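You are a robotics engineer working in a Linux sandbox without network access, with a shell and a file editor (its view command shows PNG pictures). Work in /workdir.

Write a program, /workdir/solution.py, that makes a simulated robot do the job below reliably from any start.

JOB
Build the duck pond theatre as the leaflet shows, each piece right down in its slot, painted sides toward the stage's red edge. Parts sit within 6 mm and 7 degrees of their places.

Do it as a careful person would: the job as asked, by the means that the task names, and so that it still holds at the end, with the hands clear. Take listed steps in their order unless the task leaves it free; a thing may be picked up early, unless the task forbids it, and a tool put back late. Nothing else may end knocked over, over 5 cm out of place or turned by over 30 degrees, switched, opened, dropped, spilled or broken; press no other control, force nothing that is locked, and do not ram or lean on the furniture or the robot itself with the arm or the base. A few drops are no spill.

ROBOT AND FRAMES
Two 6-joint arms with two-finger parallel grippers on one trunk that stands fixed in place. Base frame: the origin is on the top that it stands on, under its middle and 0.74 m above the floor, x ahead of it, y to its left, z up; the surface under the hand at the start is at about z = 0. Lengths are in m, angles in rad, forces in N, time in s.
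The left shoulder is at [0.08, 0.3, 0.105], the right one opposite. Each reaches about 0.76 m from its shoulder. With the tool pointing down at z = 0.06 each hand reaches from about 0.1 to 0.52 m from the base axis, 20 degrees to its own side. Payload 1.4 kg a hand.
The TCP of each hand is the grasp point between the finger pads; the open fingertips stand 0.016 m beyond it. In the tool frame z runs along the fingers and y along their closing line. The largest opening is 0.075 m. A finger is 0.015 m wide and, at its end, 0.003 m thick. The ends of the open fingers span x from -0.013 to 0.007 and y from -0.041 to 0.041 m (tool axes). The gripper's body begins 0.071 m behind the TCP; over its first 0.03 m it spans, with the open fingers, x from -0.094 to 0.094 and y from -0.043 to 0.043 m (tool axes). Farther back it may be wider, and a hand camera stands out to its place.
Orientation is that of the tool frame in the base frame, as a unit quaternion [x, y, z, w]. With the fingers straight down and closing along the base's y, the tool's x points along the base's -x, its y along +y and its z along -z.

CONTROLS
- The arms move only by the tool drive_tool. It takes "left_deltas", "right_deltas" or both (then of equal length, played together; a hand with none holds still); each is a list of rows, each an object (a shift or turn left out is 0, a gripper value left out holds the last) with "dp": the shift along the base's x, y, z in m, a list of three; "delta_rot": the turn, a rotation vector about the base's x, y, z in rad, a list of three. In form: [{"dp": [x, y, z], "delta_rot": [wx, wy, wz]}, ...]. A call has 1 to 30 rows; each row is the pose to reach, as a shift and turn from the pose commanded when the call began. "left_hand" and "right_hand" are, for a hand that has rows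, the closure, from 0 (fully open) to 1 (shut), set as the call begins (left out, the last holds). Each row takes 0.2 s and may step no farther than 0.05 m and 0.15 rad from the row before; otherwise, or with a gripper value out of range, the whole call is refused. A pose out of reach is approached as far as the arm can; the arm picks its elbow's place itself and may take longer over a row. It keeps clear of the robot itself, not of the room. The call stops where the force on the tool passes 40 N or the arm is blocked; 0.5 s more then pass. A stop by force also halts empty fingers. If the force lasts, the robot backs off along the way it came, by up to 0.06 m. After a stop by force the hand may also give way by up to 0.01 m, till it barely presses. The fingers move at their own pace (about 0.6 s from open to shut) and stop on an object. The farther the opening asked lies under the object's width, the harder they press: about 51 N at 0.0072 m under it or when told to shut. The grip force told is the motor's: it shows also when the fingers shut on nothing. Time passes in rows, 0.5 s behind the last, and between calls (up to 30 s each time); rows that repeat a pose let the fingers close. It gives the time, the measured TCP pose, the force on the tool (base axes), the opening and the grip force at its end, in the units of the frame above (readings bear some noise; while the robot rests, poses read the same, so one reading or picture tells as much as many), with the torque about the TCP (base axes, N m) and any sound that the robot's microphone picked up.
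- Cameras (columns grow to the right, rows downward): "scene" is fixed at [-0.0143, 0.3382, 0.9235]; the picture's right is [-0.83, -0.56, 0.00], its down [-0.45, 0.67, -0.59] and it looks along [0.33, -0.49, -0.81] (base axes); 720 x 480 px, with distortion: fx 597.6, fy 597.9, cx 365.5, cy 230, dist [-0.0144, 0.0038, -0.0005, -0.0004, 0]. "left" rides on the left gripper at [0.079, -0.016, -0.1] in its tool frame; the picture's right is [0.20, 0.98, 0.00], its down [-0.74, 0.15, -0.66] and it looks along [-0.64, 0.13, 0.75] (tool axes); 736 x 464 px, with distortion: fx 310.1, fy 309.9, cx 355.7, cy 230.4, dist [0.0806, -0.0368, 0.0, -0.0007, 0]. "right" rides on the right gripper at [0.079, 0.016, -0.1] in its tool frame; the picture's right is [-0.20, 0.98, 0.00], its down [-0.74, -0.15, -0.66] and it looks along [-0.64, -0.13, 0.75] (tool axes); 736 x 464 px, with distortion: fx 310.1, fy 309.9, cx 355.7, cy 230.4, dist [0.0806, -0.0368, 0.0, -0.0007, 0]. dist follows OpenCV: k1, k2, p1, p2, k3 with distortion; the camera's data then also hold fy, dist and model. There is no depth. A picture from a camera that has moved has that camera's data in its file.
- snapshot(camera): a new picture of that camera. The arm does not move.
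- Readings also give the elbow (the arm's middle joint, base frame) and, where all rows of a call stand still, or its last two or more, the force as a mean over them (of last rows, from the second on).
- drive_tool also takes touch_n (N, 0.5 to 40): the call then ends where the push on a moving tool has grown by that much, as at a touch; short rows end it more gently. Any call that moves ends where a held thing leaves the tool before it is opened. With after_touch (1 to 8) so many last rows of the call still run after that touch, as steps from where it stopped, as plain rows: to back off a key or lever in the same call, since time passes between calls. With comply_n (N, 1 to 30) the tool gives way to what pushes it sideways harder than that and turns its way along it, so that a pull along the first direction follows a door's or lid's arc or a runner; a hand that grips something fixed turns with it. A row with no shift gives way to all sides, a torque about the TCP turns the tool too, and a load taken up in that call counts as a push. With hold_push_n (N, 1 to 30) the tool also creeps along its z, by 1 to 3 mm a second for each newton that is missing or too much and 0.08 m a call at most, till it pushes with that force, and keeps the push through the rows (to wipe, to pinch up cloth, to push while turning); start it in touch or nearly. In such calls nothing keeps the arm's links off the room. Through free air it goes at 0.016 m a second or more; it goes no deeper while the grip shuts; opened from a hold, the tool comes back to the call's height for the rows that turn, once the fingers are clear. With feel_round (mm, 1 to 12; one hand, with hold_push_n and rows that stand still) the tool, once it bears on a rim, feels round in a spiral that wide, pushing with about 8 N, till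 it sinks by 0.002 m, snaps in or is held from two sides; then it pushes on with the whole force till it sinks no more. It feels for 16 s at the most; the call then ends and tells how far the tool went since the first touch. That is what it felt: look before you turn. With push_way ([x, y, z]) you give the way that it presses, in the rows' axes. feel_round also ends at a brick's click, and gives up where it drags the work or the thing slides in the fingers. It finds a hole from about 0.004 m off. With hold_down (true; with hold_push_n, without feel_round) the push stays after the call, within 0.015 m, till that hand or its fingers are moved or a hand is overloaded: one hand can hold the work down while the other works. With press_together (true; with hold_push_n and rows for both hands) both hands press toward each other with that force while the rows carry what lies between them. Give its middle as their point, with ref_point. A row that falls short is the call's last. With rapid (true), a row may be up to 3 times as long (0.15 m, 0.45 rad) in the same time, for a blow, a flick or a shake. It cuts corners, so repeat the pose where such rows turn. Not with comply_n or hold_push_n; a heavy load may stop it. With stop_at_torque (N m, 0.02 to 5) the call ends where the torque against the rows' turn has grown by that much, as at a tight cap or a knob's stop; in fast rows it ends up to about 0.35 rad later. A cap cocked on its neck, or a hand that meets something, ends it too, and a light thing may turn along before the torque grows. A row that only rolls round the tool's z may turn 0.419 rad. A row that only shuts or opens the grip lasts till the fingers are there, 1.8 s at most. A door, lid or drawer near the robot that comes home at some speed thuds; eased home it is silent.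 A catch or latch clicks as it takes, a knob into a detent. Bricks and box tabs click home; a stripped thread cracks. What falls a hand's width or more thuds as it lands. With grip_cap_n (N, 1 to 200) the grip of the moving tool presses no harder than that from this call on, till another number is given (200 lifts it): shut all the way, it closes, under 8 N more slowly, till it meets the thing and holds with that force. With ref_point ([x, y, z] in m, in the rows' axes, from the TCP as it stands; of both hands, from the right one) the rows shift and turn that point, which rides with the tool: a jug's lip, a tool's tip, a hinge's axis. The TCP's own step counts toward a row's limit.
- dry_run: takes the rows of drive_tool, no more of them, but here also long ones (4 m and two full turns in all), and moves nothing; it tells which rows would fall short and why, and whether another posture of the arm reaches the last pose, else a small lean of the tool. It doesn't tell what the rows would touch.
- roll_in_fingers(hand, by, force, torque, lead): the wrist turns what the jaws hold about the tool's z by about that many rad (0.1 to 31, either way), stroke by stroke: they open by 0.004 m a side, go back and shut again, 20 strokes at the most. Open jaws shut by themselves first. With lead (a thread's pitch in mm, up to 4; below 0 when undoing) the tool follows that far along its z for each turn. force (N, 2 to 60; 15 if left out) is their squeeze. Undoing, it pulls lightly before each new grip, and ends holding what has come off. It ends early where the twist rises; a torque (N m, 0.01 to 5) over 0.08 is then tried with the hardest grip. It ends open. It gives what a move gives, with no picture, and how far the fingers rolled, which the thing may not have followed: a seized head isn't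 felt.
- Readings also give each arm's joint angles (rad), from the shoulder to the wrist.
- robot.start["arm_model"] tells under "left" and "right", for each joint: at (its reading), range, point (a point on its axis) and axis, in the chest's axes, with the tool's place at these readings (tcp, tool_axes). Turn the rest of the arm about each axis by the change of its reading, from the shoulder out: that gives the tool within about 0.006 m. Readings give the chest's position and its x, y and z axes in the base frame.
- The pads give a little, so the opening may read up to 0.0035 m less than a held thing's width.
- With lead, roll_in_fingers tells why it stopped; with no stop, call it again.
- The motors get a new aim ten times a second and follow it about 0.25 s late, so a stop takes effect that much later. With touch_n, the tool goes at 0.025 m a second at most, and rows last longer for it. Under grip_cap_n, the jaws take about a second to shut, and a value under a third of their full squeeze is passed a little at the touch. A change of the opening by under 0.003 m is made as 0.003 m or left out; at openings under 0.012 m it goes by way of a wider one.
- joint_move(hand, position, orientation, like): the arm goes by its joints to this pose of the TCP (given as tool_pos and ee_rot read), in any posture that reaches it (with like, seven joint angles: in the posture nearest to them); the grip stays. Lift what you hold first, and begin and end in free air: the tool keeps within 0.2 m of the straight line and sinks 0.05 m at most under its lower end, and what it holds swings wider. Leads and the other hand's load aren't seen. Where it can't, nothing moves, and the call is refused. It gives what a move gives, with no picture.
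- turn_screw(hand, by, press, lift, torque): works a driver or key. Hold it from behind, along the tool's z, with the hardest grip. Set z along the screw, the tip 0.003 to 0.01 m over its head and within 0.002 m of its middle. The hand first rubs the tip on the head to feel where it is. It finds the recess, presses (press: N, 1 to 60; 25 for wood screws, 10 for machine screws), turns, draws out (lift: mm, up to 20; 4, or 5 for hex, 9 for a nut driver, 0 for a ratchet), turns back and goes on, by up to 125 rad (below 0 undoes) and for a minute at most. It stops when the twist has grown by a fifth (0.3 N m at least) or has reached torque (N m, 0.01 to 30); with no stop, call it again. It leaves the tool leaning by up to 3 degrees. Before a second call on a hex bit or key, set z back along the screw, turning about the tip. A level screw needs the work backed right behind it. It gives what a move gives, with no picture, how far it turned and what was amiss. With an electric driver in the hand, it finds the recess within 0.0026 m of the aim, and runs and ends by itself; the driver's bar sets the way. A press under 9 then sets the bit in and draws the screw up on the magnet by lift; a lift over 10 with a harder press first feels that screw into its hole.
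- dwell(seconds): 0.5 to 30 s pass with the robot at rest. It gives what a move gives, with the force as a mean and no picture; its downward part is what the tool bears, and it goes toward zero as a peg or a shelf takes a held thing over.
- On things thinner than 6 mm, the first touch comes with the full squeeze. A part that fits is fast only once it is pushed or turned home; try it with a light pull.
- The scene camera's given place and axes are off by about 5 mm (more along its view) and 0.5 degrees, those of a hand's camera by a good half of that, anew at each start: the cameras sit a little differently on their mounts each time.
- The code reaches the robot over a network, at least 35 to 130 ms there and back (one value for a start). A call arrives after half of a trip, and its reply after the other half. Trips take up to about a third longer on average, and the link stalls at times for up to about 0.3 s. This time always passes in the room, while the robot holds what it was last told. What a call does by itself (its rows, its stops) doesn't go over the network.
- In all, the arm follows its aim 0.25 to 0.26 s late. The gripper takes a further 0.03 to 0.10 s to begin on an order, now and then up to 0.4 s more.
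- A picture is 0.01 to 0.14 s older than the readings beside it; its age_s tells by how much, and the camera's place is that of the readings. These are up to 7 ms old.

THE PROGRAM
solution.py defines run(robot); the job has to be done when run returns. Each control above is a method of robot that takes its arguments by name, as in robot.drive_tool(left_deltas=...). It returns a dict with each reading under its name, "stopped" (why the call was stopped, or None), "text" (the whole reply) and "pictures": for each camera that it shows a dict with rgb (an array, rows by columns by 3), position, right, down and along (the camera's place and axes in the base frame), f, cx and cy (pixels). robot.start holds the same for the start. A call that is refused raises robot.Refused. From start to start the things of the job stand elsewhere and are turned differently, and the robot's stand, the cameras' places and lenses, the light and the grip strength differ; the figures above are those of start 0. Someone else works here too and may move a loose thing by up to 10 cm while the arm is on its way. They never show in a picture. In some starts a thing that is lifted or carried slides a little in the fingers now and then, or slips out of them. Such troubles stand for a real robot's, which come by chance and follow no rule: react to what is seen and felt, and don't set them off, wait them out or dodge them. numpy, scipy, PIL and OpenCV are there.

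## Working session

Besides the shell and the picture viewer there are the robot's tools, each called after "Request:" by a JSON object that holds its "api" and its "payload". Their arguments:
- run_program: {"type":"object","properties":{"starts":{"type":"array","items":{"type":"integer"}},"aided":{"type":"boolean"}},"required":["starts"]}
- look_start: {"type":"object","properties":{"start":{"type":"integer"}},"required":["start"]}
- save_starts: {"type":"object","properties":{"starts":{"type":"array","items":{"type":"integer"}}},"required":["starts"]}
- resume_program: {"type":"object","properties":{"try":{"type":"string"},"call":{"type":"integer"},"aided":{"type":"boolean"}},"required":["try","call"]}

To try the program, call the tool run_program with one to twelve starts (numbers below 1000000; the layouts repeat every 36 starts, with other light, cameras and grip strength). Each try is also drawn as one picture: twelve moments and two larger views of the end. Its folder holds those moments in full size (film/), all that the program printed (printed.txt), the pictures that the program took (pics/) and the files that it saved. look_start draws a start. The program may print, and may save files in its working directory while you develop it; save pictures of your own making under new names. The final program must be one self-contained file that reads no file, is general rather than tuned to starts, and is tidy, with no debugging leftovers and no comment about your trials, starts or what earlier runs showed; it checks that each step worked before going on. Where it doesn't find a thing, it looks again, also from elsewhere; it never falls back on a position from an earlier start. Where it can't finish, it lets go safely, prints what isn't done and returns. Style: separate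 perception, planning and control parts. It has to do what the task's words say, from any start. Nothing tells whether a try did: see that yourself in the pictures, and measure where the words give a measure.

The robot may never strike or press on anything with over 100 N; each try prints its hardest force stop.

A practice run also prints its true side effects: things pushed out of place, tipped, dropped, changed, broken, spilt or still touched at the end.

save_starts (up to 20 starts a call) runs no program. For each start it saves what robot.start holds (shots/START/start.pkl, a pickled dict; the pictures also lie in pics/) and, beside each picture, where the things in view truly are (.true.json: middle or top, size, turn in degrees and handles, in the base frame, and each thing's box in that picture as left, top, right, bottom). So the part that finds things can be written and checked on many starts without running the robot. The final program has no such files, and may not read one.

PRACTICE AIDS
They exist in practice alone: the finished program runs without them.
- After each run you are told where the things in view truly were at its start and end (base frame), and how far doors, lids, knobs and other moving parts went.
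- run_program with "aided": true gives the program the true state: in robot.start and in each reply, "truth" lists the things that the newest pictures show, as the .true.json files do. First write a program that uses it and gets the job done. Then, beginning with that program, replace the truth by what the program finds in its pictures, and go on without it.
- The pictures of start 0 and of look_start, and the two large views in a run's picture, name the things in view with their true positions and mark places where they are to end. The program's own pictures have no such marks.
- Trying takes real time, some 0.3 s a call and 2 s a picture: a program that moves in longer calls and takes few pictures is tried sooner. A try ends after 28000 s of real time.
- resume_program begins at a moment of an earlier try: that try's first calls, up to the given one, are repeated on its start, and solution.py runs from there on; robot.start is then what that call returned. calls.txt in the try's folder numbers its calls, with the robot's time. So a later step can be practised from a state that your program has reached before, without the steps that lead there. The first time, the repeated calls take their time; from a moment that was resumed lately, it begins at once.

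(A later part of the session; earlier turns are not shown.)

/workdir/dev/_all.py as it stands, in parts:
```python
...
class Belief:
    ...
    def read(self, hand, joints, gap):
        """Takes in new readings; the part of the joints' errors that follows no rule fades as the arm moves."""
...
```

```bash
cd /workdir; cat src/p8_control.py; cat dev/rig.py dev/lib.py dev/sol_full.py dev/show.py dev/crop.py
```

```text
# ======================================================================================
# Control
# ======================================================================================


class Trouble(Exception):
    """A step did not work."""


def read_joints(reply, hand):
    """The joint angles are told coarsely, so they are refined by the tool's pose. The third of seven is not a joint."""
    chain, q = CHAINS[hand], np.delete(reply[hand + "_joint angles"], 2)
    tool = pose(reply[hand + "_tool_pos"], Rotation.from_quat(reply[hand + "_ee_rot"]).as_matrix())
    rates, noise = chain.rates(q), spread([0.17] * 3, [1] * 3)
    return q + rates.T @ np.linalg.solve(rates @ rates.T + noise, difference(tool, chain.tool(q)))


def damped_step(rates, wanted, chosen):
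    """The step of the chosen joints that comes nearest to the wanted change."""
    rates = rates * chosen
    return np.linalg.solve(rates.T @ rates + 1e-4 * np.eye(6), rates.T @ wanted)


class Arm:
    """Drives one arm. A moving joint trails its command by a lead that grows with its load. A resting joint sticks
    till the command is half as far ahead again, so small steps are made by swings that fade out round the aim."""
    LEAD = np.array([0.0045, 0.003, 0.013, 0.008, 0.008, 0.0085])
    LEAD_PER_LOAD = np.array([0, 0.0018, 0, 0.008, 0.018, 0])
    BIAS = np.array([0, -0.002, -0.002, -0.0023, -0.0007, 0])
    SWINGS = np.repeat([1.9, -1.7, 1.5, -1.3, 1.1, -0.9], 2)
    SHOULDER = np.eye(6)[1]

    def __init__(self, robot, hand, belief):
        self.robot, self.hand, self.belief, self.chain = robot, hand, belief, CHAINS[hand]
        self._note(robot.start)
        self.command, self.adrift, self.way_back = self.reading, True, []
        self.extra = {way: np.zeros(6) for way in (1, 0, -1)}

    @property
    def reading(self):
        return self.belief.readings[self.hand]

    @property
    def gap(self):
        return self.belief.gaps[self.hand]

    @property
    def tool(self):
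        return self.belief.tool(self.hand)

    def _note(self, reply):
        for hand in HANDS:
            self.belief.read(hand, read_joints(reply, hand), reply[hand + "_finger_gap"])

    def _friction(self, q):
        return self.LEAD + self.LEAD_PER_LOAD * np.abs(self.chain.load(q))

    def _lead(self, q, ways):
        return self.BIAS + ways * self._friction(q) + np.abs(ways) * np.where(ways > 0, self.extra[1], self.extra[-1])

    def _learn(self, ways):
        """Corrects the leads of the joints that have just moved freely these ways."""
        surprise = self.command - self.reading - self._lead(self.reading, ways)
        for way in (1, -1):
            self.extra[way] += 0.4 * np.where(ways == way, np.clip(surprise, -0.006, 0.006), 0)

    def anchor(self):
        """Makes the present pose the commanded one, which the robot does not tell. Near the other arm it may refuse."""
        q = np.clip(self.reading, self.chain.LOW + 0.01, self.chain.HIGH - 0.01)
        tool = self.chain.tool(q)
        with contextlib.suppress(self.robot.Refused):
            self._note(self.robot.joint_move(hand=self.hand, position=tool[:3, 3].tolist(), like=np.insert(q, 2, 0).tolist(),
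                                             orientation=Rotation.from_matrix(tool[:3, :3]).as_quat().tolist()))
            self.command, self.adrift = q, False

    def send(self, commands, gap=None):
        """Plays commanded joint angles, one set a row; a step that is too long for a row takes several."""
        options = {} if gap is None else {self.hand + "_hand": float(np.clip(1 - gap / WIDEST_GAP, 0, 1))}
        rows = [self.command]
        for q in np.clip(commands, self.chain.LOW + 0.004, self.chain.HIGH - 0.004):
            step = difference(self.chain.tool(q), self.chain.tool(rows[-1]))
            count = int(max(np.linalg.norm(step[:3]) / 0.044, np.linalg.norm(step[3:]) / 0.135)) + 1
            rows += list(np.linspace(rows[-1], q, count + 1)[1:])
        for first in range(1, len(rows), 30):
            part, origin = rows[first:first + 30], self.chain.tool(self.command)
            steps = [difference(tool, origin) for tool in self.chain.tool(part)]
            deltas = [{"dp": step[:3].tolist(), "delta_rot": step[3:].tolist()} for step in steps]
            reply = self.robot.drive_tool(**{self.hand + "_deltas": deltas}, **options)
            self._note(reply)
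            if reply["stopped"] or "out of reach" in reply["text"]:
                self.command, self.adrift = self.reading, True
                self.way_back = rows[np.linalg.norm(np.array(rows) - self.reading, axis=1).argmin()::-1]
                raise Trouble("the %s arm stopped: %s" % (self.hand, reply["stopped"] or "out of reach"))
            self.command = part[-1]

    def back_off(self):
        """After a stop, goes back a little along the way it came."""
        rows, self.way_back = self.way_back, []
        here = self.chain.tool(self.reading)[:3, 3]
        rows = list(itertools.takewhile(lambda q: np.linalg.norm(self.chain.tool(q)[:3, 3] - here) < 0.05, rows))
        if rows:
            self.send(rows)

    def grip(self, gap, rows=3):
        self.send([self.command] * rows, gap)

    def travel(self, space, path):
        """Follows a path of true joint angles, slowly where there is little room."""
        self.extra = {way: 0.6 * extra for way, extra in self.extra.items()}
        rows = []
        for a, b in zip(path, path[1:]):
            q = np.linspace(a, b, 60)
            tools = self.chain.tool(q)
            shift = np.linalg.norm(np.diff(tools[:, :3, 3], axis=0), axis=1)
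            swing = np.linalg.norm(np.diff(tools[:, :3, :3], axis=0), axis=(1, 2)) / np.sqrt(2)
            pace = np.clip(0.9 * minimum_filter1d(space.clearance(q), 9)[1:], 0.007, 0.032)
            times = np.r_[0, np.cumsum(np.maximum(shift, 0.26 * swing) / pace)]
            marks = np.interp(np.linspace(0, times[-1], int(times[-1]) + 2)[1:], times, np.linspace(0, 1, 60))
            q, ways = a + (b - a) * np.r_[marks, 1, 1][:, None], np.sign(b - a)
            rows += list(q - self.belief.joint_errors(self.hand, q, ways) + self._lead(q, ways))
        self.send(rows + rows[-1:])
        self.belief.ways[self.hand] = ways

    def glide(self, tool, pace=0.006):
        """Moves the tool in a straight line to a pose in the board's frame. Tells the ways of the joints that slid."""
        start, before = self.tool, self.reading
        step = difference(tool, start)
        count = int(max(np.linalg.norm(step[:3]), 0.2 * np.linalg.norm(step[3:])) / pace) + 1
        line = np.array([nudged(start, step * part) for part in np.linspace(0, 1, count + 1)])
        path = self.chain.solve(inverse(self.belief.stand(self.hand)) @ line)
        if np.isnan(path).any():
            raise Trouble("the %s arm does not reach" % self.hand)
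        ways, rows = self.belief.ways[self.hand].copy(), []
        moving = np.abs(path - path[0]).max(0) > 0.15 * self._friction(before)
        for last, q in zip(path, path[1:]):
            ways = np.where(moving & (np.abs(q - last) > 1e-4), np.sign(q - last), ways)
            aim = q - self.belief.joint_errors(self.hand, q - (path[0] - before), ways)
            rows.append(np.where(moving, aim + self._lead(aim, np.sign(ways)), before + self.BIAS))
        self.send([rows[0] - 0.8 * moving * (path[1] - path[0])] + rows + rows[-1:] * 2)
        return np.where(moving & (ways * (self.reading - before) > 0.004), np.sign(ways), 0)

    def rates(self, point):
        """How a frame that rides with the tool shifts and turns with each joint, in the board's frame."""
        q, stand = self.belief.joints(self.hand), self.belief.stand(self.hand)
        moved = stand @ self.chain.tool(q + 1e-5 * np.eye(6)) @ point
        return np.array([difference(frame, self.tool @ point) for frame in moved]).T / 1e-5

    def trim(self, aim, weights, point=np.eye(4)):
        """One correction of a frame that rides with the tool: a glide if it is far from the aim, else a small step
        by as few joints as serve."""
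        miss = difference(self.tool @ point, aim)
        if np.linalg.norm(weights @ miss) > 0.006:
            self._learn(self.glide(aim @ inverse(point)))
            SAY("settle", difference(self.tool @ point, aim), "glide")
            return
        rates, friction, wanted = self.rates(point), self._friction(self.reading), -weights @ miss
        weighted = weights @ rates
        scatter = np.square(0.16 * friction * np.linalg.norm(weighted, axis=0)) + (0.005 * friction) ** 2
        steps = [damped_step(weighted, wanted, np.array(chosen)) for chosen in itertools.product((0, 1), repeat=6)][1:]
        step = min(steps, key=lambda s: np.square(weighted @ s - wanted).sum() + scatter[s != 0].sum() + 3e-4 * s @ s)
        swing = (step != 0) * friction * np.where(np.abs(rates[2]) > 0.1, np.sign(rates[2]), np.sign(step))
        ways = np.where(step == 0, self.belief.ways[self.hand], 0)
        middle = self.belief.joints(self.hand) + step - self.belief.joint_errors(self.hand, self.reading, ways)
        self.send(middle + self.BIAS + (step != 0) * self.extra[0] + np.r_[self.SWINGS, 0][:, None] * swing)
        self.extra[0] += 0.4 * (step != 0) * np.clip(middle - self.reading, -0.005, 0.005)
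        self.belief.shake(self.hand, ways, step != 0)
        SAY("settle", difference(self.tool @ point, aim), "%.2f>%.2f" % (np.linalg.norm(wanted) / MM, np.linalg.norm(weights @ difference(self.tool @ point, aim)) / MM), step / MM)

    def settle(self, aim, weights, tolerance, tries):
        for _ in range(tries):
            if np.linalg.norm(weights @ difference(self.tool, aim)) > tolerance:
                self.trim(aim, weights)

    def plunge(self, angle):
        """Lowers the tool by the shoulder alone, so that it keeps to one arc however the joint slips."""
        rest, lead = self.reading + self.BIAS, self._friction(self.reading)
        self.send(rest + self.SHOULDER * (lead + angle * np.array([0, 0.4, 0.7, 1, 1])[:, None]))
"""dev harness: logs calls, draws fits"""
import lib
from lib import *
import traceback
class Spy:
    def __init__(s,robot): s.r=robot; s.Refused=robot.Refused; s.start=robot.start; s.n=0; s.log=[]; s.last=robot.start; s.b=None; s.t=0; s.pic=None
    def __getattr__(s,name):
        def call(**kw):
            t=time.time(); r=getattr(s.r,name)(**kw); s.n+=1; s.t+=time.time()-t
            if name!='snapshot':
                s.last=r
                if r.get('stopped') or 'out of reach' in r['text']: print('!!',s.n,name,r.get('stopped'),[l for l in r['text'].split('\n') if ':' not in l[:24]])
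            else:
                s.pic=r; os.makedirs('fits',exist_ok=True); cv2.imwrite('fits/%04d.png'%s.n,r['pictures'][kw['camera']]['rgb'][...,::-1],[16,1])
            s.log.append((name,kw,{k:v for k,v in r.items() if k not in('pictures','text')})); return r
        return call
S=dict(spy=None,views=[],quiet=False)
def SAY(tag,*a):
    print('  [%d] %s'%(S['spy'].n,tag),*[np.array2string(x*1000,precision=1) if isinstance(x,np.ndarray) and x.shape==(6,) and i==0 else np.array2string(x,precision=1) if isinstance(x,np.ndarray) else x for i,x in enumerate(a)],flush=True)
def REPORT(fit,attempt):
    spy=S['spy']; v=fit.views[0]; b=spy.b; n=spy.n
    sup=[fit.support(t) for t in fit.targets]; d=(fit.root@fit.state).reshape(-1,6)*1000
    txt='%d %s %s'%(n,v.camera,' '.join('%s:%d/%.2f'%(getattr(t,'name','b')[:5],*x) for t,x in zip(fit.targets,sup)))
    if getattr(fit,'jolted',None): txt+=' J:'+fit.jolted.name[:5]
    print('    look',txt,' '.join(np.array2string(x,precision=1).replace('  ',' ') for x in d),flush=True)
    os.makedirs('fits',exist_ok=True)
    if not os.path.exists('fits/%04d.jpg'%n): cv2.imwrite('fits/%04d.jpg'%n,draw(v,fit.sets,2,flip=v.camera!='scene',text=txt,hid=True)[...,::-1],[1,75])
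    be=b.belief; pic=spy.pic['pictures'][v.camera]
    S['views'].append(dict(n=n,merit=getattr(fit,'merit',0),camera=v.camera,pose=v.pose.copy(),sup=sup,readings=dict(be.readings),gaps=dict(be.gaps),ways={k:x.copy() for k,x in be.ways.items()},
        commands={h:a.command for h,a in b.arms.items()},pieces={k:p.pose.copy() for k,p in b.world.pieces.items()},stage=b.world.stage.pose.copy(),carriers=dict(be.carriers),targets=[getattr(t,'name',None) for t in fit.targets],
        tools={h:be.tool(h) for h in HANDS} if 'board' in be.blocks else None,pic={k:x for k,x in pic.items() if k!='rgb'}))
lib.SAY=SAY; lib.REPORT=REPORT
def rigged(job):
    def run(robot):
        spy=S['spy']=Spy(robot); t=time.time()
        try:
            spy.b=b=Builder(spy); job(b,spy)
        except Exception: traceback.print_exc(file=sys.stdout)
        finally:
            print('calls',spy.n,'real %.0f'%(time.time()-t),'in calls %.0f'%spy.t,'cpu %.0f'%time.process_time(),'MB',__import__('resource').getrusage(0).ru_maxrss//1024)
            pickle.dump(dict(log=spy.log,views=S['views']),open('log.pkl','wb'))
    return run
def folder(run,st='*'): return sorted(glob.glob('/workdir/runs/%03d_start%s'%(run,st)))[0]
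class Pic(dict):
    def __missing__(s,k):
        if k!='rgb': raise KeyError(k)
        return cv2.imread(s.path)[...,::-1]
def load(run,st='*'):
    f=folder(run,st); d=pickle.load(open(f+'/log.pkl','rb'))
    for v in d['views']:
        if 'rgb' in v['pic']: v['pic']['rgb']=cv2.imdecode(v['pic']['rgb'],1)
        else: v['pic']=Pic(v['pic']); v['pic'].path=f+'/fits/%04d.png'%v['n']
    return d
def checkpoint(b,tag):
    os.makedirs('state',exist_ok=True)
    pickle.dump(dict(belief=b.belief.__dict__,lost={k:p.lost for k,p in b.world.pieces.items()},arms={h:(a.command,a.extra,a.adrift,a.way_back) for h,a in b.arms.items()}),open('state/%04d.pkl'%S['spy'].n,'wb'))
    print('== [%d] %s t=%.0f cpu=%.0f'%(S['spy'].n,tag,S['spy'].last['time_s'],time.process_time()),flush=True)
    pickle.dump(dict(log=S['spy'].log,views=S['views']),open('log.pkl','wb'))
def restore(b,run,st,n):
    d=pickle.load(open(folder(run,st)+'/state/%04d.pkl'%n,'rb')); b.belief.__dict__.update(d['belief'])
    for k,p in b.world.pieces.items(): p.lost=d['lost'][k]
    for h,a in b.arms.items(): a.command,a.extra,a.adrift,a.way_back=d['arms'][h]
    b.world.update()
def STEP(b,p):
    S['width']=thickness(p); checkpoint(b,p.name)
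    if S['spy'].n>S.get('limit',900): raise SystemError('call limit')
lib.STEP=STEP
import os; os.environ["OPENBLAS_NUM_THREADS"]=os.environ["OMP_NUM_THREADS"]="1"
import glob,pickle,json,os,sys,time
_src="".join(open(f).read()+"\n\n" for f in sorted(glob.glob("/workdir/src/p*.py")))
if open('/workdir/dev/_all.py').read()!=_src: open('/workdir/dev/_all.py','w').write(_src)
exec(compile(_src,'/workdir/dev/_all.py','exec'))
np.set_printoptions(precision=4,suppress=True,linewidth=180)
def save(n,im): cv2.imwrite('/workdir/pics/'+n+'.png',np.ascontiguousarray(np.clip(im,0,255).astype(np.uint8)[...,::-1]))
def start(n): return pickle.load(open(f'/workdir/shots/{n}/start.pkl','rb'))
def truth(n): return json.load(open(f'/workdir/shots/{n}/pics/000_scene.true.json'))['things']
def stage_xy(n):
    t=[x for x in truth(n) if x['name']=='sky flat'][0]['centre']
    return np.array([t[0]-0.182,t[1]-0.267])
def draw(view,sets,sc=1,flip=True,text='',hid=True):
    im=view.image.copy()
    if hid: m=view.cover<9; im[m]=im[m]*0.75+[0,0,40]
    im=cv2.resize(im,None,fx=sc,fy=sc,interpolation=cv2.INTER_CUBIC); im=np.clip(im,0,255).astype(np.uint8)
    for e in sets:
        if e.view is not view: continue
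        px=view.project(e.points()); m=e.misses if e.misses is not None else np.zeros(len(e))
        for p,k in zip(px,m):
            cv2.circle(im,tuple(np.round(((p+.5)*sc-.5)*16).astype(int)),14,(0,0,255) if k<1 else (255,0,0),-1,cv2.LINE_AA,4)
    if flip: im=np.ascontiguousarray(im[::-1,::-1])
    cv2.putText(im,text,(5,18),0,0.55,(255,0,255),2)
    return im
def grid(ims,cols):
    ims=[cv2.resize(i,ims[0].shape[1::-1]) for i in ims]
    while len(ims)%cols: ims.append(ims[0]*0)
    return np.vstack([np.hstack(ims[i:i+cols]) for i in range(0,len(ims),cols)])
def ortho(view,o,u,v,w,h,scene=None):
    j,i=np.meshgrid(np.arange(w),np.arange(h))
    P=(np.array(o)+j[...,None]*np.array(u)+i[...,None]*np.array(v)).reshape(-1,3)
    m=view.project(P).reshape(h,w,2).astype(np.float32); ok=view.shows(P,1).reshape(h,w)
    return cv2.remap(view.image,m[...,0],m[...,1],cv2.INTER_CUBIC),ok
FITS=[]
def REPORT(fit,attempt): FITS.append(fit)
class Still:
    def __init__(s,st): s.start=st
    def snapshot(s,camera): return s.start
def reads(belief,r):
    for h in HANDS: belief.read(h,CHAINS[h].solve(pose(r[h+'_tool_pos'],Rotation.from_quat(r[h+'_ee_rot']).as_matrix())),r[h+'_finger_gap'])
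import sys; sys.path.insert(0,'/workdir/dev')
from rig import *
def job(b,spy):
    b.prepare(); b.build()
    checkpoint(b,'end'); print('UNFINISHED',[p.name for p in b.unfinished()])
    for h in HANDS: b.park(h)
run=rigged(job)
import sys,glob,cv2,numpy as np
run,_,st=sys.argv[1].partition('.'); d=sorted(glob.glob('/workdir/runs/%03d_start%s'%(int(run),st or '*')))[0]; cols=int(sys.argv[2]); ims=[]
for n in sys.argv[3:]: ims.append(cv2.resize(cv2.imread(d+'/fits/%04d.jpg'%int(n)),(1472,928)))
while len(ims)%cols: ims.append(ims[0]*0)
im=np.vstack([np.hstack(ims[i:i+cols]) for i in range(0,len(ims),cols)]); f=min(1,1700/im.shape[1])
cv2.imwrite('/workdir/pics/a.png',cv2.resize(im,None,fx=f,fy=f,interpolation=cv2.INTER_AREA))
"""crop.py RUN.START piece N... : raw and overlay, zoomed on a piece"""
import sys; sys.path.insert(0,'/workdir/dev')
from rig import *
def crops(run,st,name,ns,sc=None):
    d=load(run,st); w=World(); out=[]
    for n in ns:
        v=[x for x in d['views'] if x['n']==n]; v=[x for x in v if name in x['targets']][-1:] or v[-1:]; v=v[0]
        view=View(v['pic']); view.pose=v['pose']; view.camera=v['camera']
        for k,p in w.pieces.items(): p.pose=v['pieces'][k]
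        w.stage.pose=v['stage']; p=w.stage if name=='stage' else w.pieces[name]
        scene=[w.board,w.stage,*w.pieces.values()]
        for h in HANDS: scene+=finger_bodies(v['tools'][h],v['gaps'][h])
        e=Edges(view,p,scene,2.0); e.search(3); e.weigh(1.0)
        px=view.project(e.points()); c=(px.min(0)+px.max(0))/2; r=max(np.ptp(px,axis=0).max()/2+8,20); s=420/(2*r)
        M=np.array([[s,0,210-s*c[0]],[0,s,210-s*c[1]]])
        im=np.clip(cv2.warpAffine(view.image,M,(420,420),flags=cv2.INTER_CUBIC),0,255).astype(np.uint8); ov=im.copy()
        for q,k in zip(px@M[:,:2].T+M[:,2],e.misses): cv2.circle(ov,tuple(np.round(q*16).astype(int)),22,(0,0,255) if k<1 else (255,0,0),-1,cv2.LINE_AA,4)
        im,ov=im[::-1,::-1].copy(),ov[::-1,::-1].copy(); cv2.putText(im,'%d %s x%.1f'%(n,v['camera'],s),(5,18),0,0.55,(255,0,255),2)
        out.append(np.vstack([im,ov]))
    return out
if __name__=='__main__':
    run,_,st=sys.argv[1].partition('.'); save('a',grid(crops(int(run),st or '*',sys.argv[2],map(int,sys.argv[3:])),min(4,len(sys.argv)-3)))
```

View /workdir/pics/a.png

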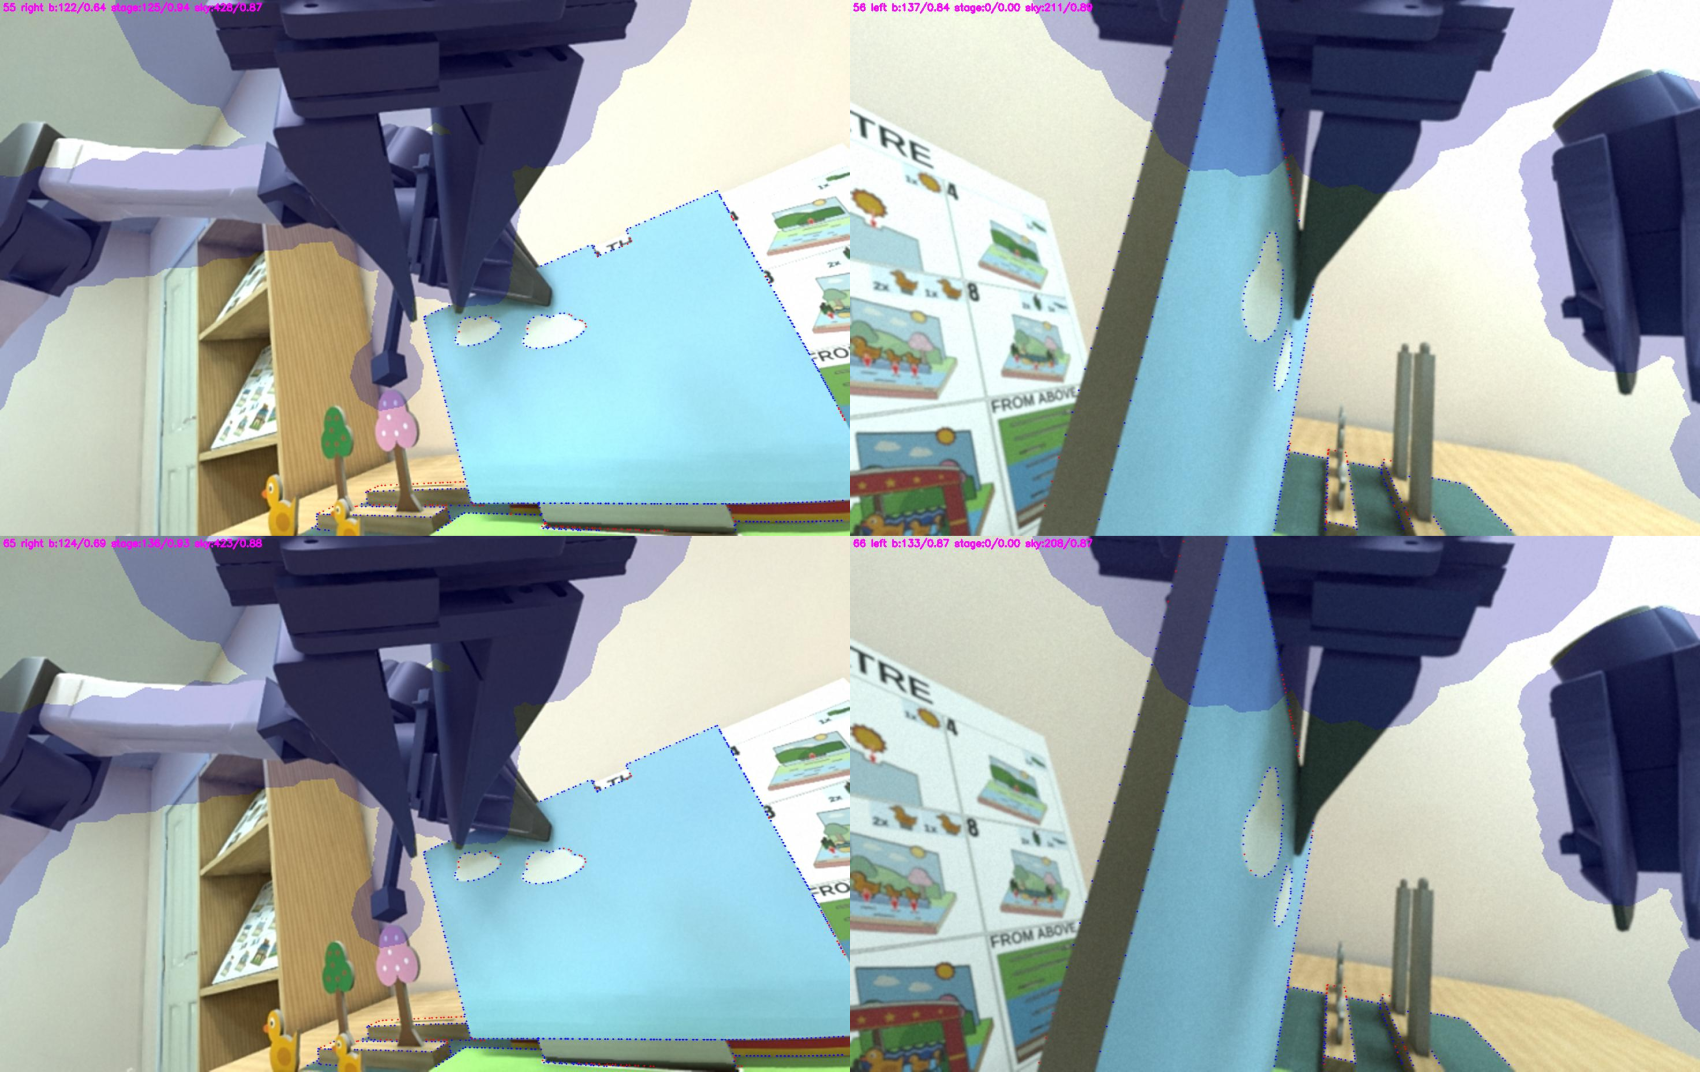

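```bash
cd /workdir/runs/016_start8; grep -v " look " printed.txt | head -120
```

```text
== [28] sky t=60 cpu=10
  [28] grasp sky left [ 0.  -0.9 -0.5] [  0.   0. 125.]
  [34] settle [ 0.7 -0.3  0.1  1.1  4.5 -6. ] 1.95>0.78 [  0.    0.  -12.2  18.8   0.   -8. ]
  [35] shut [ 0.3 -0.6 -0.   1.1  5.1 -7.6] 0.0034
  [37] grip [ 1.4 -0.2 -0.6  0.3  5.8 -2.5]
== [37] sky t=84 cpu=13
  [40] jolted stage
  [42] settle [-2.2  1.6 -5.4 17.2 11.9  0.4] glide
  [45] settle [-1.2  1.5 -4.8 19.8 14.2 -2.1] 4.92>1.69 [  3.9   6.9 -22.6   0.    0.    0. ]
  [47] settle [-0.8  2.  -3.  16.8 20.9  4.6] 1.88>1.73 [  0.    0.  -10.1   0.    0.   10.5]
  [49] settle [-0.7  2.6 -4.5 19.6 20.1  3.7] 1.62>2.17 [ 2.4  0.  -5.1  0.   0.  -4.3]
  [51] settle [-0.4  0.4 -1.3 14.4 15.5  1.4] 2.31>0.67 [ 1.7  0.  -9.8  0.   0.   0. ]
  [52] lined [ 0.1  0.7 -1.3 14.4 15.4  2.4] 4 [-0.1  0.1 -1.   1.3  1.3  0. ]
  [53] plunged [-0.6  0.4 12.6 -0.5  0.4 11.3] 0
  [54] pushed [ 0.3 -0.7 13.   0.3 -0.7 13.8]
  [57] settle [-0.2  1.  -2.5 -2.1  7.5  9.2] 1.74>1.00 [ 0.  -8.8  0.   0.   0.   7. ]
  [59] settle [-0.8  0.1 -3.4 -0.2  2.4  1.3] 0.95>0.99 [ 1.9 -4.1  0.   0.   0.  -8. ]
  [61] settle [ 0.1  0.6 -1.8 -2.  -0.3  3. ] 0.87>0.66 [ 0.  -6.1  0.   0.   0.   0. ]
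  [62] lined [ 0.1  0.6 -1.9 -1.9 -0.3  2.8] 3 [-0.1  0.1 -1.   1.3  1.3  0. ]
  [63] plunged [-1.   0.6 11.3 -0.8  0.6 11.7] 1
  [64] pushed [-0.3  0.2 11.1 -0.1  0.3 11.6]
  [67] settle [-0.4  0.7 -0.4 -3.7 -2.9  3.6] 1.42>0.67 [ 0.  -9.7  0.   0.   0.  -2.4]
  [69] settle [ 0.2  0.4 -0.8 -2.8 -7.4  1. ] 0.65>0.46 [ 1.8  0.   0.   0.   0.  -5.5]
  [70] lined [ 0.4  0.6 -1.  -2.3 -7.6  1.4] 2 [-0.1  0.1 -1.   1.3  1.3  0. ]
  [71] plunged [ 0.7  0.5 12.1  0.7  0.5 12.5] 2
  [72] pushed [ 0.6 -0.7 12.   0.6 -0.7 12.8]
  [75] settle [-1.6  2.2 -2.4 -0.6  6.9  6.3] 2.99>2.23 [  0.  -13.1   5.4   0.    0.   10.2]
  [77] settle [ 0.4 -0.1  0.9 -5.5 -3.9  2.3] 2.46>0.41 [ 2.1  0.  -7.8  0.   0.  -7.3]
  [78] lined [ 0.7  0.1  0.7 -4.8 -3.9  3.1] 2 [-0.1  0.1 -1.   1.3  1.3  0. ]
  [79] plunged [-1.6  0.4  9.4 -1.3  0.4  9.6] 3
  [80] pushed [-0.4  0.5  5.  -0.5  0.5  4.9]
  [83] sunk [ 0.2 -0.2  0.1 -0.4 -0.2 -0.1] True -0.048705227860216284
  [87] left [ 0.4 -0.5 -0.1 -0.3 -0.5 -0.1] True -0.052919848099155495
  [91] survey sky:True/-59
== [91] sun t=186 cpu=33
  [91] grasp sun right [ 0.   0.6 -0.8] [ 0.   0.  -0.3]
  [95] settle [ 0.3 -0.2  0.2  3.3 -8.8 -6.6] 2.15>0.48 [  0.    0.    0.  -13.    0.   -2.1]
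  [98] shut [ 0.6 -0.5  0.9  0.  -1.3  4.3] 0.0099
  [100] grip [ 0.2 -0.   1.   0.  -0.2  0. ]
== [100] sun t=206 cpu=35
  [106] settle [ 0.2 -0.4 -0.8  1.5 -1.7 -2.8] glide
  [109] settle [ -0.1  -0.4  -0.    3.9 -13.3  -7.2] 0.63>0.53 [0.8 0.  0.  0.  0.  5.8]
  [110] lined [ -0.2  -0.2  -0.    4.  -12.3  -7.8] 1 [ 0.2  0.  -1.  -0.1  3.1 -0. ]
  [111] plunged [-4.1 -0.3 18.7 -4.2 -0.3 18.6] 0
  [112] hook [-0.1  0.2 19.3] 0.0015
  [113] hook [ 3.2  0.6 15.2] 0.0015
  [114] hook [ 0.9 -0.2 17. ] 0.0025
  [115] hook [ 3.5 -0.3 15.4] 0.0025
  [116] hook [-0.8  0.5 17.4] 0.001
  [117] hook [ 1.1 -0.1 12.7] 0.001
  [118] jolted sky
  [119] notch [-8.3 -0.5 12.8] -0.49118373788575465 -0.07319244940820464 0.009642749692425893
  [120] plunged [-4.7  1.  12.1 -4.8  1.  11.9] 0
  [122] jolted sky
  [123] notch [-14.8   0.5  11.3] 0.5375271487007464 -0.07170022244067498 0.061489758329323595
  [124] settle [ 0.3  0.  -0.1  0.6 -0.8 -2.4] 0.54>0.10 [-1.6  0.   0.   0.   0.   0. ]
  [125] notch [-14.6   0.4  11.3] 0.44562244310030863 -0.07169190254890014 0.061286193693736245
  [126] plunged [-12.6   0.3   0.3 -12.6   0.3   0.4] 1
  [129] sunk [-13.8   0.5   1.2 -13.8   0.5   1.3] True 0.0005350450253823205
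  [132] jolted sky
  [133] jolted sun
  [133] left [-13.9   0.5   1.2 -13.9   0.5   1.3] False -0.018464044911011678
  [136] jolted sun
  [136] survey sky:True/60 sun:False/-81
== [136] sun t=281 cpu=52
Trying again: no way to grasp the sun
== [136] sun t=281 cpu=52
Trying again: no way to grasp the sun
== [136] sun t=281 cpu=53
Trying again: no way to grasp the sun
== [136] sun t=281 cpu=53
Trying again: no way to grasp the sun
== [136] sun t=281 cpu=54
Trying again: no way to grasp the sun
== [136] end t=281 cpu=54
UNFINISHED ['sun', 'hill', 'apple tree', 'cherry tree', 'long wave', 'mother duck', 'first duckling', 'second duckling', 'left reed', 'right reed', 'short wave', 'left pillar', 'right pillar', 'arch']
calls 138 real 474 in calls 407 cpu 55 MB 219
```

```bash
cd /workdir; python - <<'E'
import re
f='dev/rig.py'; s=open(f).read()
s=s.replace("""    print('    look',txt,' '.join(np.array2string(x,precision=1).replace('  ',' ') for x in d),flush=True)""","""    log('    look',txt,' '.join(np.array2string(x,precision=1).replace('  ',' ') for x in d))""")
s=s.replace("""def SAY(tag,*a):
    print(""","""def log(*a,flush=True):
    with open('full.txt','a') as f: print(*a,file=f)
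def both(*a,**k):
    log(*a); print(*a,**k)
lib.print=both
def SAY(tag,*a):
    log(""")
s=s.replace("""    print('== [%d] %s t=""","""    log('== [%d] %s t=""")
s=s.replace("print('!!',s.n","both('!!',s.n")
open(f,'w').write(s)
E
cd runs/016_start12; grep -v " look " printed.txt | awk '/\] arch/{f=1} f' | head -120 | cut -c1-170
```

```text
== [564] arch t=1329 cpu=244
  [564] grasp arch left [ 0.  -0.8 -0.6] [ 0.   0.  19.6]
  [570] settle [1.2 1.4 0.4 0.7 3.3 1.3] 3.30>1.42 [ 0.   0.  11.9  0.   0.   3.2]
  [571] settle [ 0.   0.3  0.6  0.9  0.2 -3.9] 1.42>0.34 [ 3.2  0.   0.   0.   0.  -3.4]
  [572] shut [ 0.2  0.5  0.6  1.1  0.  -3.2] 0.0122
  [575] grip [ -1.4  -0.2  -0.4  -2.5 -11.9  -0.7]
== [575] arch t=1358 cpu=247
  [579] jolted right pillar
  [580] settle [-1.7 -1.8 -3.5 10.   1.  -7.2] glide
  [582] jolted stage
  [583] settle [-0.4 -0.1 -3.8 14.9 10.6 -3.3] 3.55>1.28 [ -6.4 -15.8  12.    0.    0.    4.7]
  [584] jolted right pillar
  [585] settle [-0.5  1.1 -2.5 15.4  8.9  0.7] 2.56>1.52 [ -4.3 -15.9   8.2   0.    0.    0. ]
  [586] jolted arch
  [587] settle [-0.7 -0.2  0.4  2.8  5.3 -3.5] 1.24>0.86 [ 0.   0.  -4.7  0.   0.  -2.5]
  [589] settle [-0.3  1.5 -3.  10.6  2.5  1.4] 1.08>1.67 [ 0.  -3.4  4.6  0.   3.5  0. ]
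  [591] settle [-0.7  0.2 -1.5  8.8  1.4  0.3] 1.46>0.97 [ 0.  0. -6.  0.  0.  0.]
  [592] lined [-0.2 -0.4 -1.5  8.7 -0.   1.3] 5 [ 0.1 -0.1 -1.   2.2  0.8  0. ]
  [593] plunged [ 0.5 -2.8  9.6  0.7 -2.8 10.8] 0
  [594] pushed [ 1.1 -3.4  9.6  1.3 -3.4 14.6]
  [597] settle [-1.   0.6 -3.2  9.   1.3 -1.3] 4.86>1.69 [  0.  -15.1   0.   24.8   3.1  -3.1]
  [599] settle [ 0.2  0.2 -0.9  5.2 -2.2  2.2] 1.32>0.44 [ 0.  -4.  -4.5  0.   0.   0. ]
  [600] lined [ 0.2  0.  -1.2  5.5 -2.3  2. ] 2 [ 0.1 -0.1 -1.   2.2  0.8  0. ]
  [601] plunged [ 0.9 -1.6  9.3  1.2 -1.6 10.4] 1
  [602] pushed [ 1.  -2.1  9.3  1.3 -2.  14.1]
  [605] settle [-0.9  1.4 -0.5 -4.  -7.6  2. ] 2.77>1.55 [  0.  -11.9   0.   13.5   4.8  -5.2]
  [607] settle [-0.5  0.6 -2.8  0.7 -8.1  1.1] 1.35>1.27 [ 0.   4.2 -6.   0.   0.   0. ]
  [609] settle [ -0.4  -0.1   0.2  -3.  -10.9   2.1] 1.31>0.48 [ 0.  -3.  -4.6  0.   0.   0. ]
  [610] lined [ -0.1  -0.2  -0.   -2.6 -11.7   2.8] 3 [ 0.1 -0.1 -1.   2.2  0.8  0. ]
  [611] plunged [ 0.6 -0.1  9.1  0.8 -0.1 10.2] 2
  [612] pushed [ 1.9 -1.   8.4  2.5 -1.  11. ]
  [615] settle [ 1.1  2.   1.  -2.5 -4.3  2.9] 3.24>1.95 [  2.9 -13.4   0.   11.5   0.    3.2]
  [617] settle [ 0.9  0.6  0.2 -0.1 -4.1  0.7] 2.07>1.05 [ 3.9  6.9 -6.8  0.   0.   0. ]
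  [619] settle [-0.5  0.2  0.2 -0.  -4.5 -0.9] 1.42>0.50 [3. 0. 0. 0. 0. 0.]
  [620] lined [-0.1  0.4  0.1  0.3 -4.9  0.1] 3 [ 0.1 -0.1 -1.   2.2  0.8  0. ]
  [621] plunged [ 0.  -2.5  8.9 -0.  -2.5 11.5] 3
  [622] pushed [ 2.  -4.8  8.9  2.3 -4.7 15.5]
  [623] settle [-0.9  0.6 -0.3 -7.6 -4.3  3.7] 5.25>1.18 [  0.    0.  -28.4  49.9   0.    4.1]
  [626] settle [-0.2 -0.1 -1.1 12.3 -3.2 -2.6] 1.93>0.54 [ 0.  -7.   9.1  0.   1.9 -8.2]
  [627] lined [-0.1  0.  -1.3 12.6 -4.  -2.5] 1 [ 0.1 -0.1 -1.   2.2  0.8  0. ]
  [628] plunged [ 1.2 -0.5 10.5  0.9 -0.5 10.9] 4
  [629] pushed [ 2.1 -3.5  9.3  1.8 -3.4 13.5]
  [630] settle [-1.2  1.3 -1.2  2.5  0.5  2.2] 4.41>1.86 [  0.    0.  -27.5  42.6   0.    7.9]
  [633] settle [ 1.  -0.1  1.1  6.5  0.7  2.7] 1.53>1.20 [ 0.   0.   0.  -6.6  0.  -3. ]
  [635] settle [ 0.1 -0.2  1.1  6.7  1.  -1.3] 0.81>0.44 [ 0.   0.   0.   0.  -3.3  0. ]
  [636] lined [ 0.1 -0.1  1.1  6.7  0.6 -1. ] 2 [ 0.1 -0.1 -1.   2.2  0.8  0. ]
  [637] plunged [ 1.6 -4.7 10.1  1.5 -4.7 11.3] 5
  [638] pushed [ 2.  -4.   9.7  2.3 -4.  15.1]
Trying again: the arch does not go in
== [638] arch t=1482 cpu=279
  [645] settle [-0.4  0.1 -2.1  6.1  2.1 -4.5] glide
  [647] jolted arch
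  [648] settle [-1.3  0.9 -1.6 16.6  9.8 -4. ] 1.57>1.81 [ 0.   0.  -5.1  0.   4.2  6.8]
  [650] settle [-0.7  1.8 -2.2 21.6  5.9  0.5] 1.60>2.04 [ 0.   0.   0.  -4.9  4.6  0. ]
  [652] settle [-0.2  0.7 -1.1 16.2  2.6  0. ] 1.90>0.92 [ 0.   0.   0.  -9.1 -2.3  0. ]
  [654] settle [-0.3  0.9 -1.3 17.4  1.7 -1.3] 0.99>1.09 [ 0.   0.  -3.6  0.   0.   0. ]
  [656] settle [-0.2  0.2 -0.6 14.   3.3  1.9] 0.98>0.62 [ 0.   0.   0.  -4.4  0.   2.5]
  [657] lined [-0.   0.4 -0.8 14.6  2.3  1.9] 5 [ 0.1 -0.1 -1.   2.2  0.8  0. ]
  [658] plunged [ 1.3 -3.5 10.3  1.7 -3.5 10.7] 0
  [659] pushed [ 2.1 -4.3 10.1  2.6 -4.2 15.6]
  [660] settle [ -1.6  -1.7   2.3 -12.2  -5.2  -0.9] 4.79>2.64 [  0.    0.  -24.3  43.9  -3.    1.8]
  [663] settle [ 1.9  0.4  0.1 11.6 -2.3  2.3] 3.91>1.97 [-1.2 -8.8 19.   0.   0.  -9.2]
  [664] lined [-0.1  0.2 -0.2 12.2 -0.8 -3.6] 1 [ 0.1 -0.1 -1.   2.2  0.8  0. ]
  [665] plunged [ 1.3 -2.2 10.7  0.4 -2.2 10.9] 1
  [666] pushed [ 2.3 -3.7 10.2  2.2 -3.6 15.7]
  [667] settle [-1.5  1.4 -2.3 -1.8  1.3  0.1] 4.35>2.30 [  0.    0.  -22.4  39.3  -2.9   5.2]
  [670] settle [-1.2 -0.1  0.6  8.2  0.7 -3.2] 1.72>1.26 [-2.2  0.  -2.9  0.   0.  -6.2]
  [672] settle [-0.2  0.4  0.  10.1 -0.9 -0.2] 1.25>0.48 [0.  0.  0.  0.  5.7 0. ]
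  [673] lined [-0.4  0.4  0.  10.  -0.6 -0.9] 2 [ 0.1 -0.1 -1.   2.2  0.8  0. ]
  [674] plunged [ 1.4 -1.6 10.7  1.2 -1.6 10.9] 2
  [675] pushed [ 1.5 -3.6  9.8  1.4 -3.5 15.4]
  [676] settle [-0.5  1.  -2.9 -5.5 -1.5  2.6] 4.02>1.84 [  0.    0.  -23.3  38.8   0.    2.5]
  [678] lined [ 0.2 -0.3 -2.   8.7  3.7  1.7] 0 [ 0.1 -0.1 -1.   2.2  0.8  0. ]
  [679] plunged [-0.8 -1.5 10.  -0.5 -1.5 10.8] 3
  [680] pushed [-0.3 -2.5  9.8 -0.5 -2.5 14.2]
  [683] settle [ 0.1 -0.4 -1.9  1.9 -6.6 -1.1] 3.92>0.52 [ -2.5 -13.2   0.   19.7   0.   -5.9]
  [685] settle [-1.2  0.3 -0.2  0.  -8.2 -3.8] 1.01>1.32 [ 0.  -5.3  0.   0.   3.9  0. ]
  [687] settle [  0.5   1.1  -0.7   3.4 -11.9   1.6] 0.82>1.12 [0. 0. 0. 0. 3. 0.]
  [689] settle [-0.9  0.1 -0.2 -0.6 -8.3 -1.5] 1.08>0.92 [ 0.   0.   0.  -4.5 -3.4  2.6]
  [690] lined [-0.5  0.2 -0.3 -0.2 -9.5 -0.5] 4 [ 0.1 -0.1 -1.   2.2  0.8  0. ]
  [691] plunged [-0.5  1.5  9.3 -0.8  1.5 10.3] 4
  [692] pushed [ 0.8  0.2  9.3  1.3  0.3 11.9]
  [695] settle [  0.1   0.7   2.4 -14.7 -20.5   0. ] 1.78>0.82 [ 3.5 -8.2  0.   0.   0.  -8.2]
  [697] settle [ -0.9   0.4  -3.   -0.5 -15.1  -1.7] 1.12>1.41 [2.  3.8 0.  0.  0.  0. ]
  [699] settle [ -0.6  -0.5   1.   -6.2 -17.6  -1.7] 1.92>0.87 [-2.3 -3.2 -5.   0.   0.   0. ]
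  [701] settle [ -1.3  -0.3   0.8  -5.7 -17.   -3.5] 2.39>1.39 [-5.1  0.   0.   0.   0.   0. ]
  [703] settle [ -0.3  -0.    0.6  -5.7 -17.8  -1.1] 0.87>0.42 [-1.8  0.   0.   0.   0.   0. ]
  [704] lined [ -0.6  -0.1   0.6  -5.8 -18.1  -1.9] 5 [ 0.1 -0.1 -1.   2.2  0.8  0. ]
  [705] plunged [-0.5 -1.3  8.7 -0.9 -1.3 10.2] 5
  [706] pushed [ 2.3 -1.7  8.6  2.2 -1.7 12.5]
Trying again: the arch does not go in
== [706] arch t=1612 cpu=310
  [713] settle [ 0.7  0.  -1.6  3.   2.1 -1.3] glide
  [716] settle [-0.2  0.1 -1.9 19.7 15.7 -0.9] 1.32>0.86 [ 0.  -6.3  3.4  0.   0.   7.3]
  [718] settle [-0.5  1.   0.1 16.9 12.7 -1.6] 0.81>1.08 [ 0.  -4.2  0.   0.   0.  -3. ]
  [720] settle [-0.1  0.5  0.6 14.4 12.1 -1. ] 0.98>0.64 [ 0.  0.  0. -4.  0.  0.]
  [721] lined [-0.1  0.5  0.5 14.3 12.1 -1. ] 3 [ 0.1 -0.1 -1.   2.2  0.8  0. ]
  [722] plunged [ 1.  -2.4 11.5  0.6 -2.4 11.4] 0
  [723] pushed [ 1.1 -4.   9.8  0.5 -3.9 15.4]
  [724] settle [ 0.5  2.9 -2.9  2.2  4.3  3. ] 4.15>3.28 [  0.    0.  -24.2  40.9   3.5   0. ]
  [727] settle [-1.1  1.4 -3.3 19.2 10.5 -3.2] 1.69>2.20 [ 0.   0.  -6.8  0.  -3.3 -1.9]
  [729] settle [ 1.6  0.1  0.5 11.9  0.6  1.9] 1.89>1.69 [ 0.   0.  -7.1  0.   2.9  1.6]
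  [730] jolted right pillar
  [731] settle [ 0.4 -0.5  2.5 -8.4  0.9  1.6] 4.27>0.95 [  5.6   6.9   0.  -18.9   0.    8.7]
  [733] settle [ 1.8 -0.3 -4.1  4.8  6.1  4.2] 2.18>1.65 [4.6 5.1 0.  0.  0.  0. ]
  [734] jolted right pillar
  [735] settle [ 1.6  0.  -2.3  0.1  4.1  2.3] 2.16>1.62 [ 4.  -5.9 -4.1  0.   0.   0. ]
  [737] settle [-0.5  2.2 -2.5  1.2  3.  -0.6] 1.98>2.23 [ 3.8 -3.2 -3.1  0.   0.   2.2]
  [739] settle [ 0.6 -0.1  0.6 -5.2  2.5  0.9] 2.25>0.68 [  1.9   4.  -10.2   0.    0.    1.7]
  [740] jolted right pillar
  [740] lined [-0.4 -0.9  0.5 -5.1  2.7 -0.5] 7 [ 0.1 -0.1 -1.   2.1  0.8  0. ]
  [741] plunged [-0.1 -0.8  8.6 -0.1 -0.8  9.9] 1
  [742] pushed [ 2.2 -6.6  9.   1.4 -6.4 16.4]
  [743] settle [-1.4  2.7 -4.  11.   5.  -2.8] glide
  [746] settle [-1.2  0.8 -1.3 16.2  5.7 -1.1] 2.66>1.57 [ -2.3  -2.7   0.  -10.3   0.    0. ]
  [748] settle [-1.2 -0.2 -1.1 11.6  4.9 -2.8] 2.05>1.35 [-1.9  0.   0.  -7.8  0.   0. ]
  [750] settle [-1.1  0.2  0.9  8.9 -0.7 -0.9] 1.05>1.10 [ 0.  -2.8  0.   0.   4.4  0. ]
  [751] lined [-0.3  0.5  0.9  9.1 -2.5  1.3] 3 [ 0.1 -0.1 -1.   2.1  0.8  0. ]
  [752] plunged [ 1.3 -2.5  9.8  1.4 -2.5 10.1] 2
  [753] pushed [ 2.2 -3.1  9.5  2.7 -3.1 13.6]
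```

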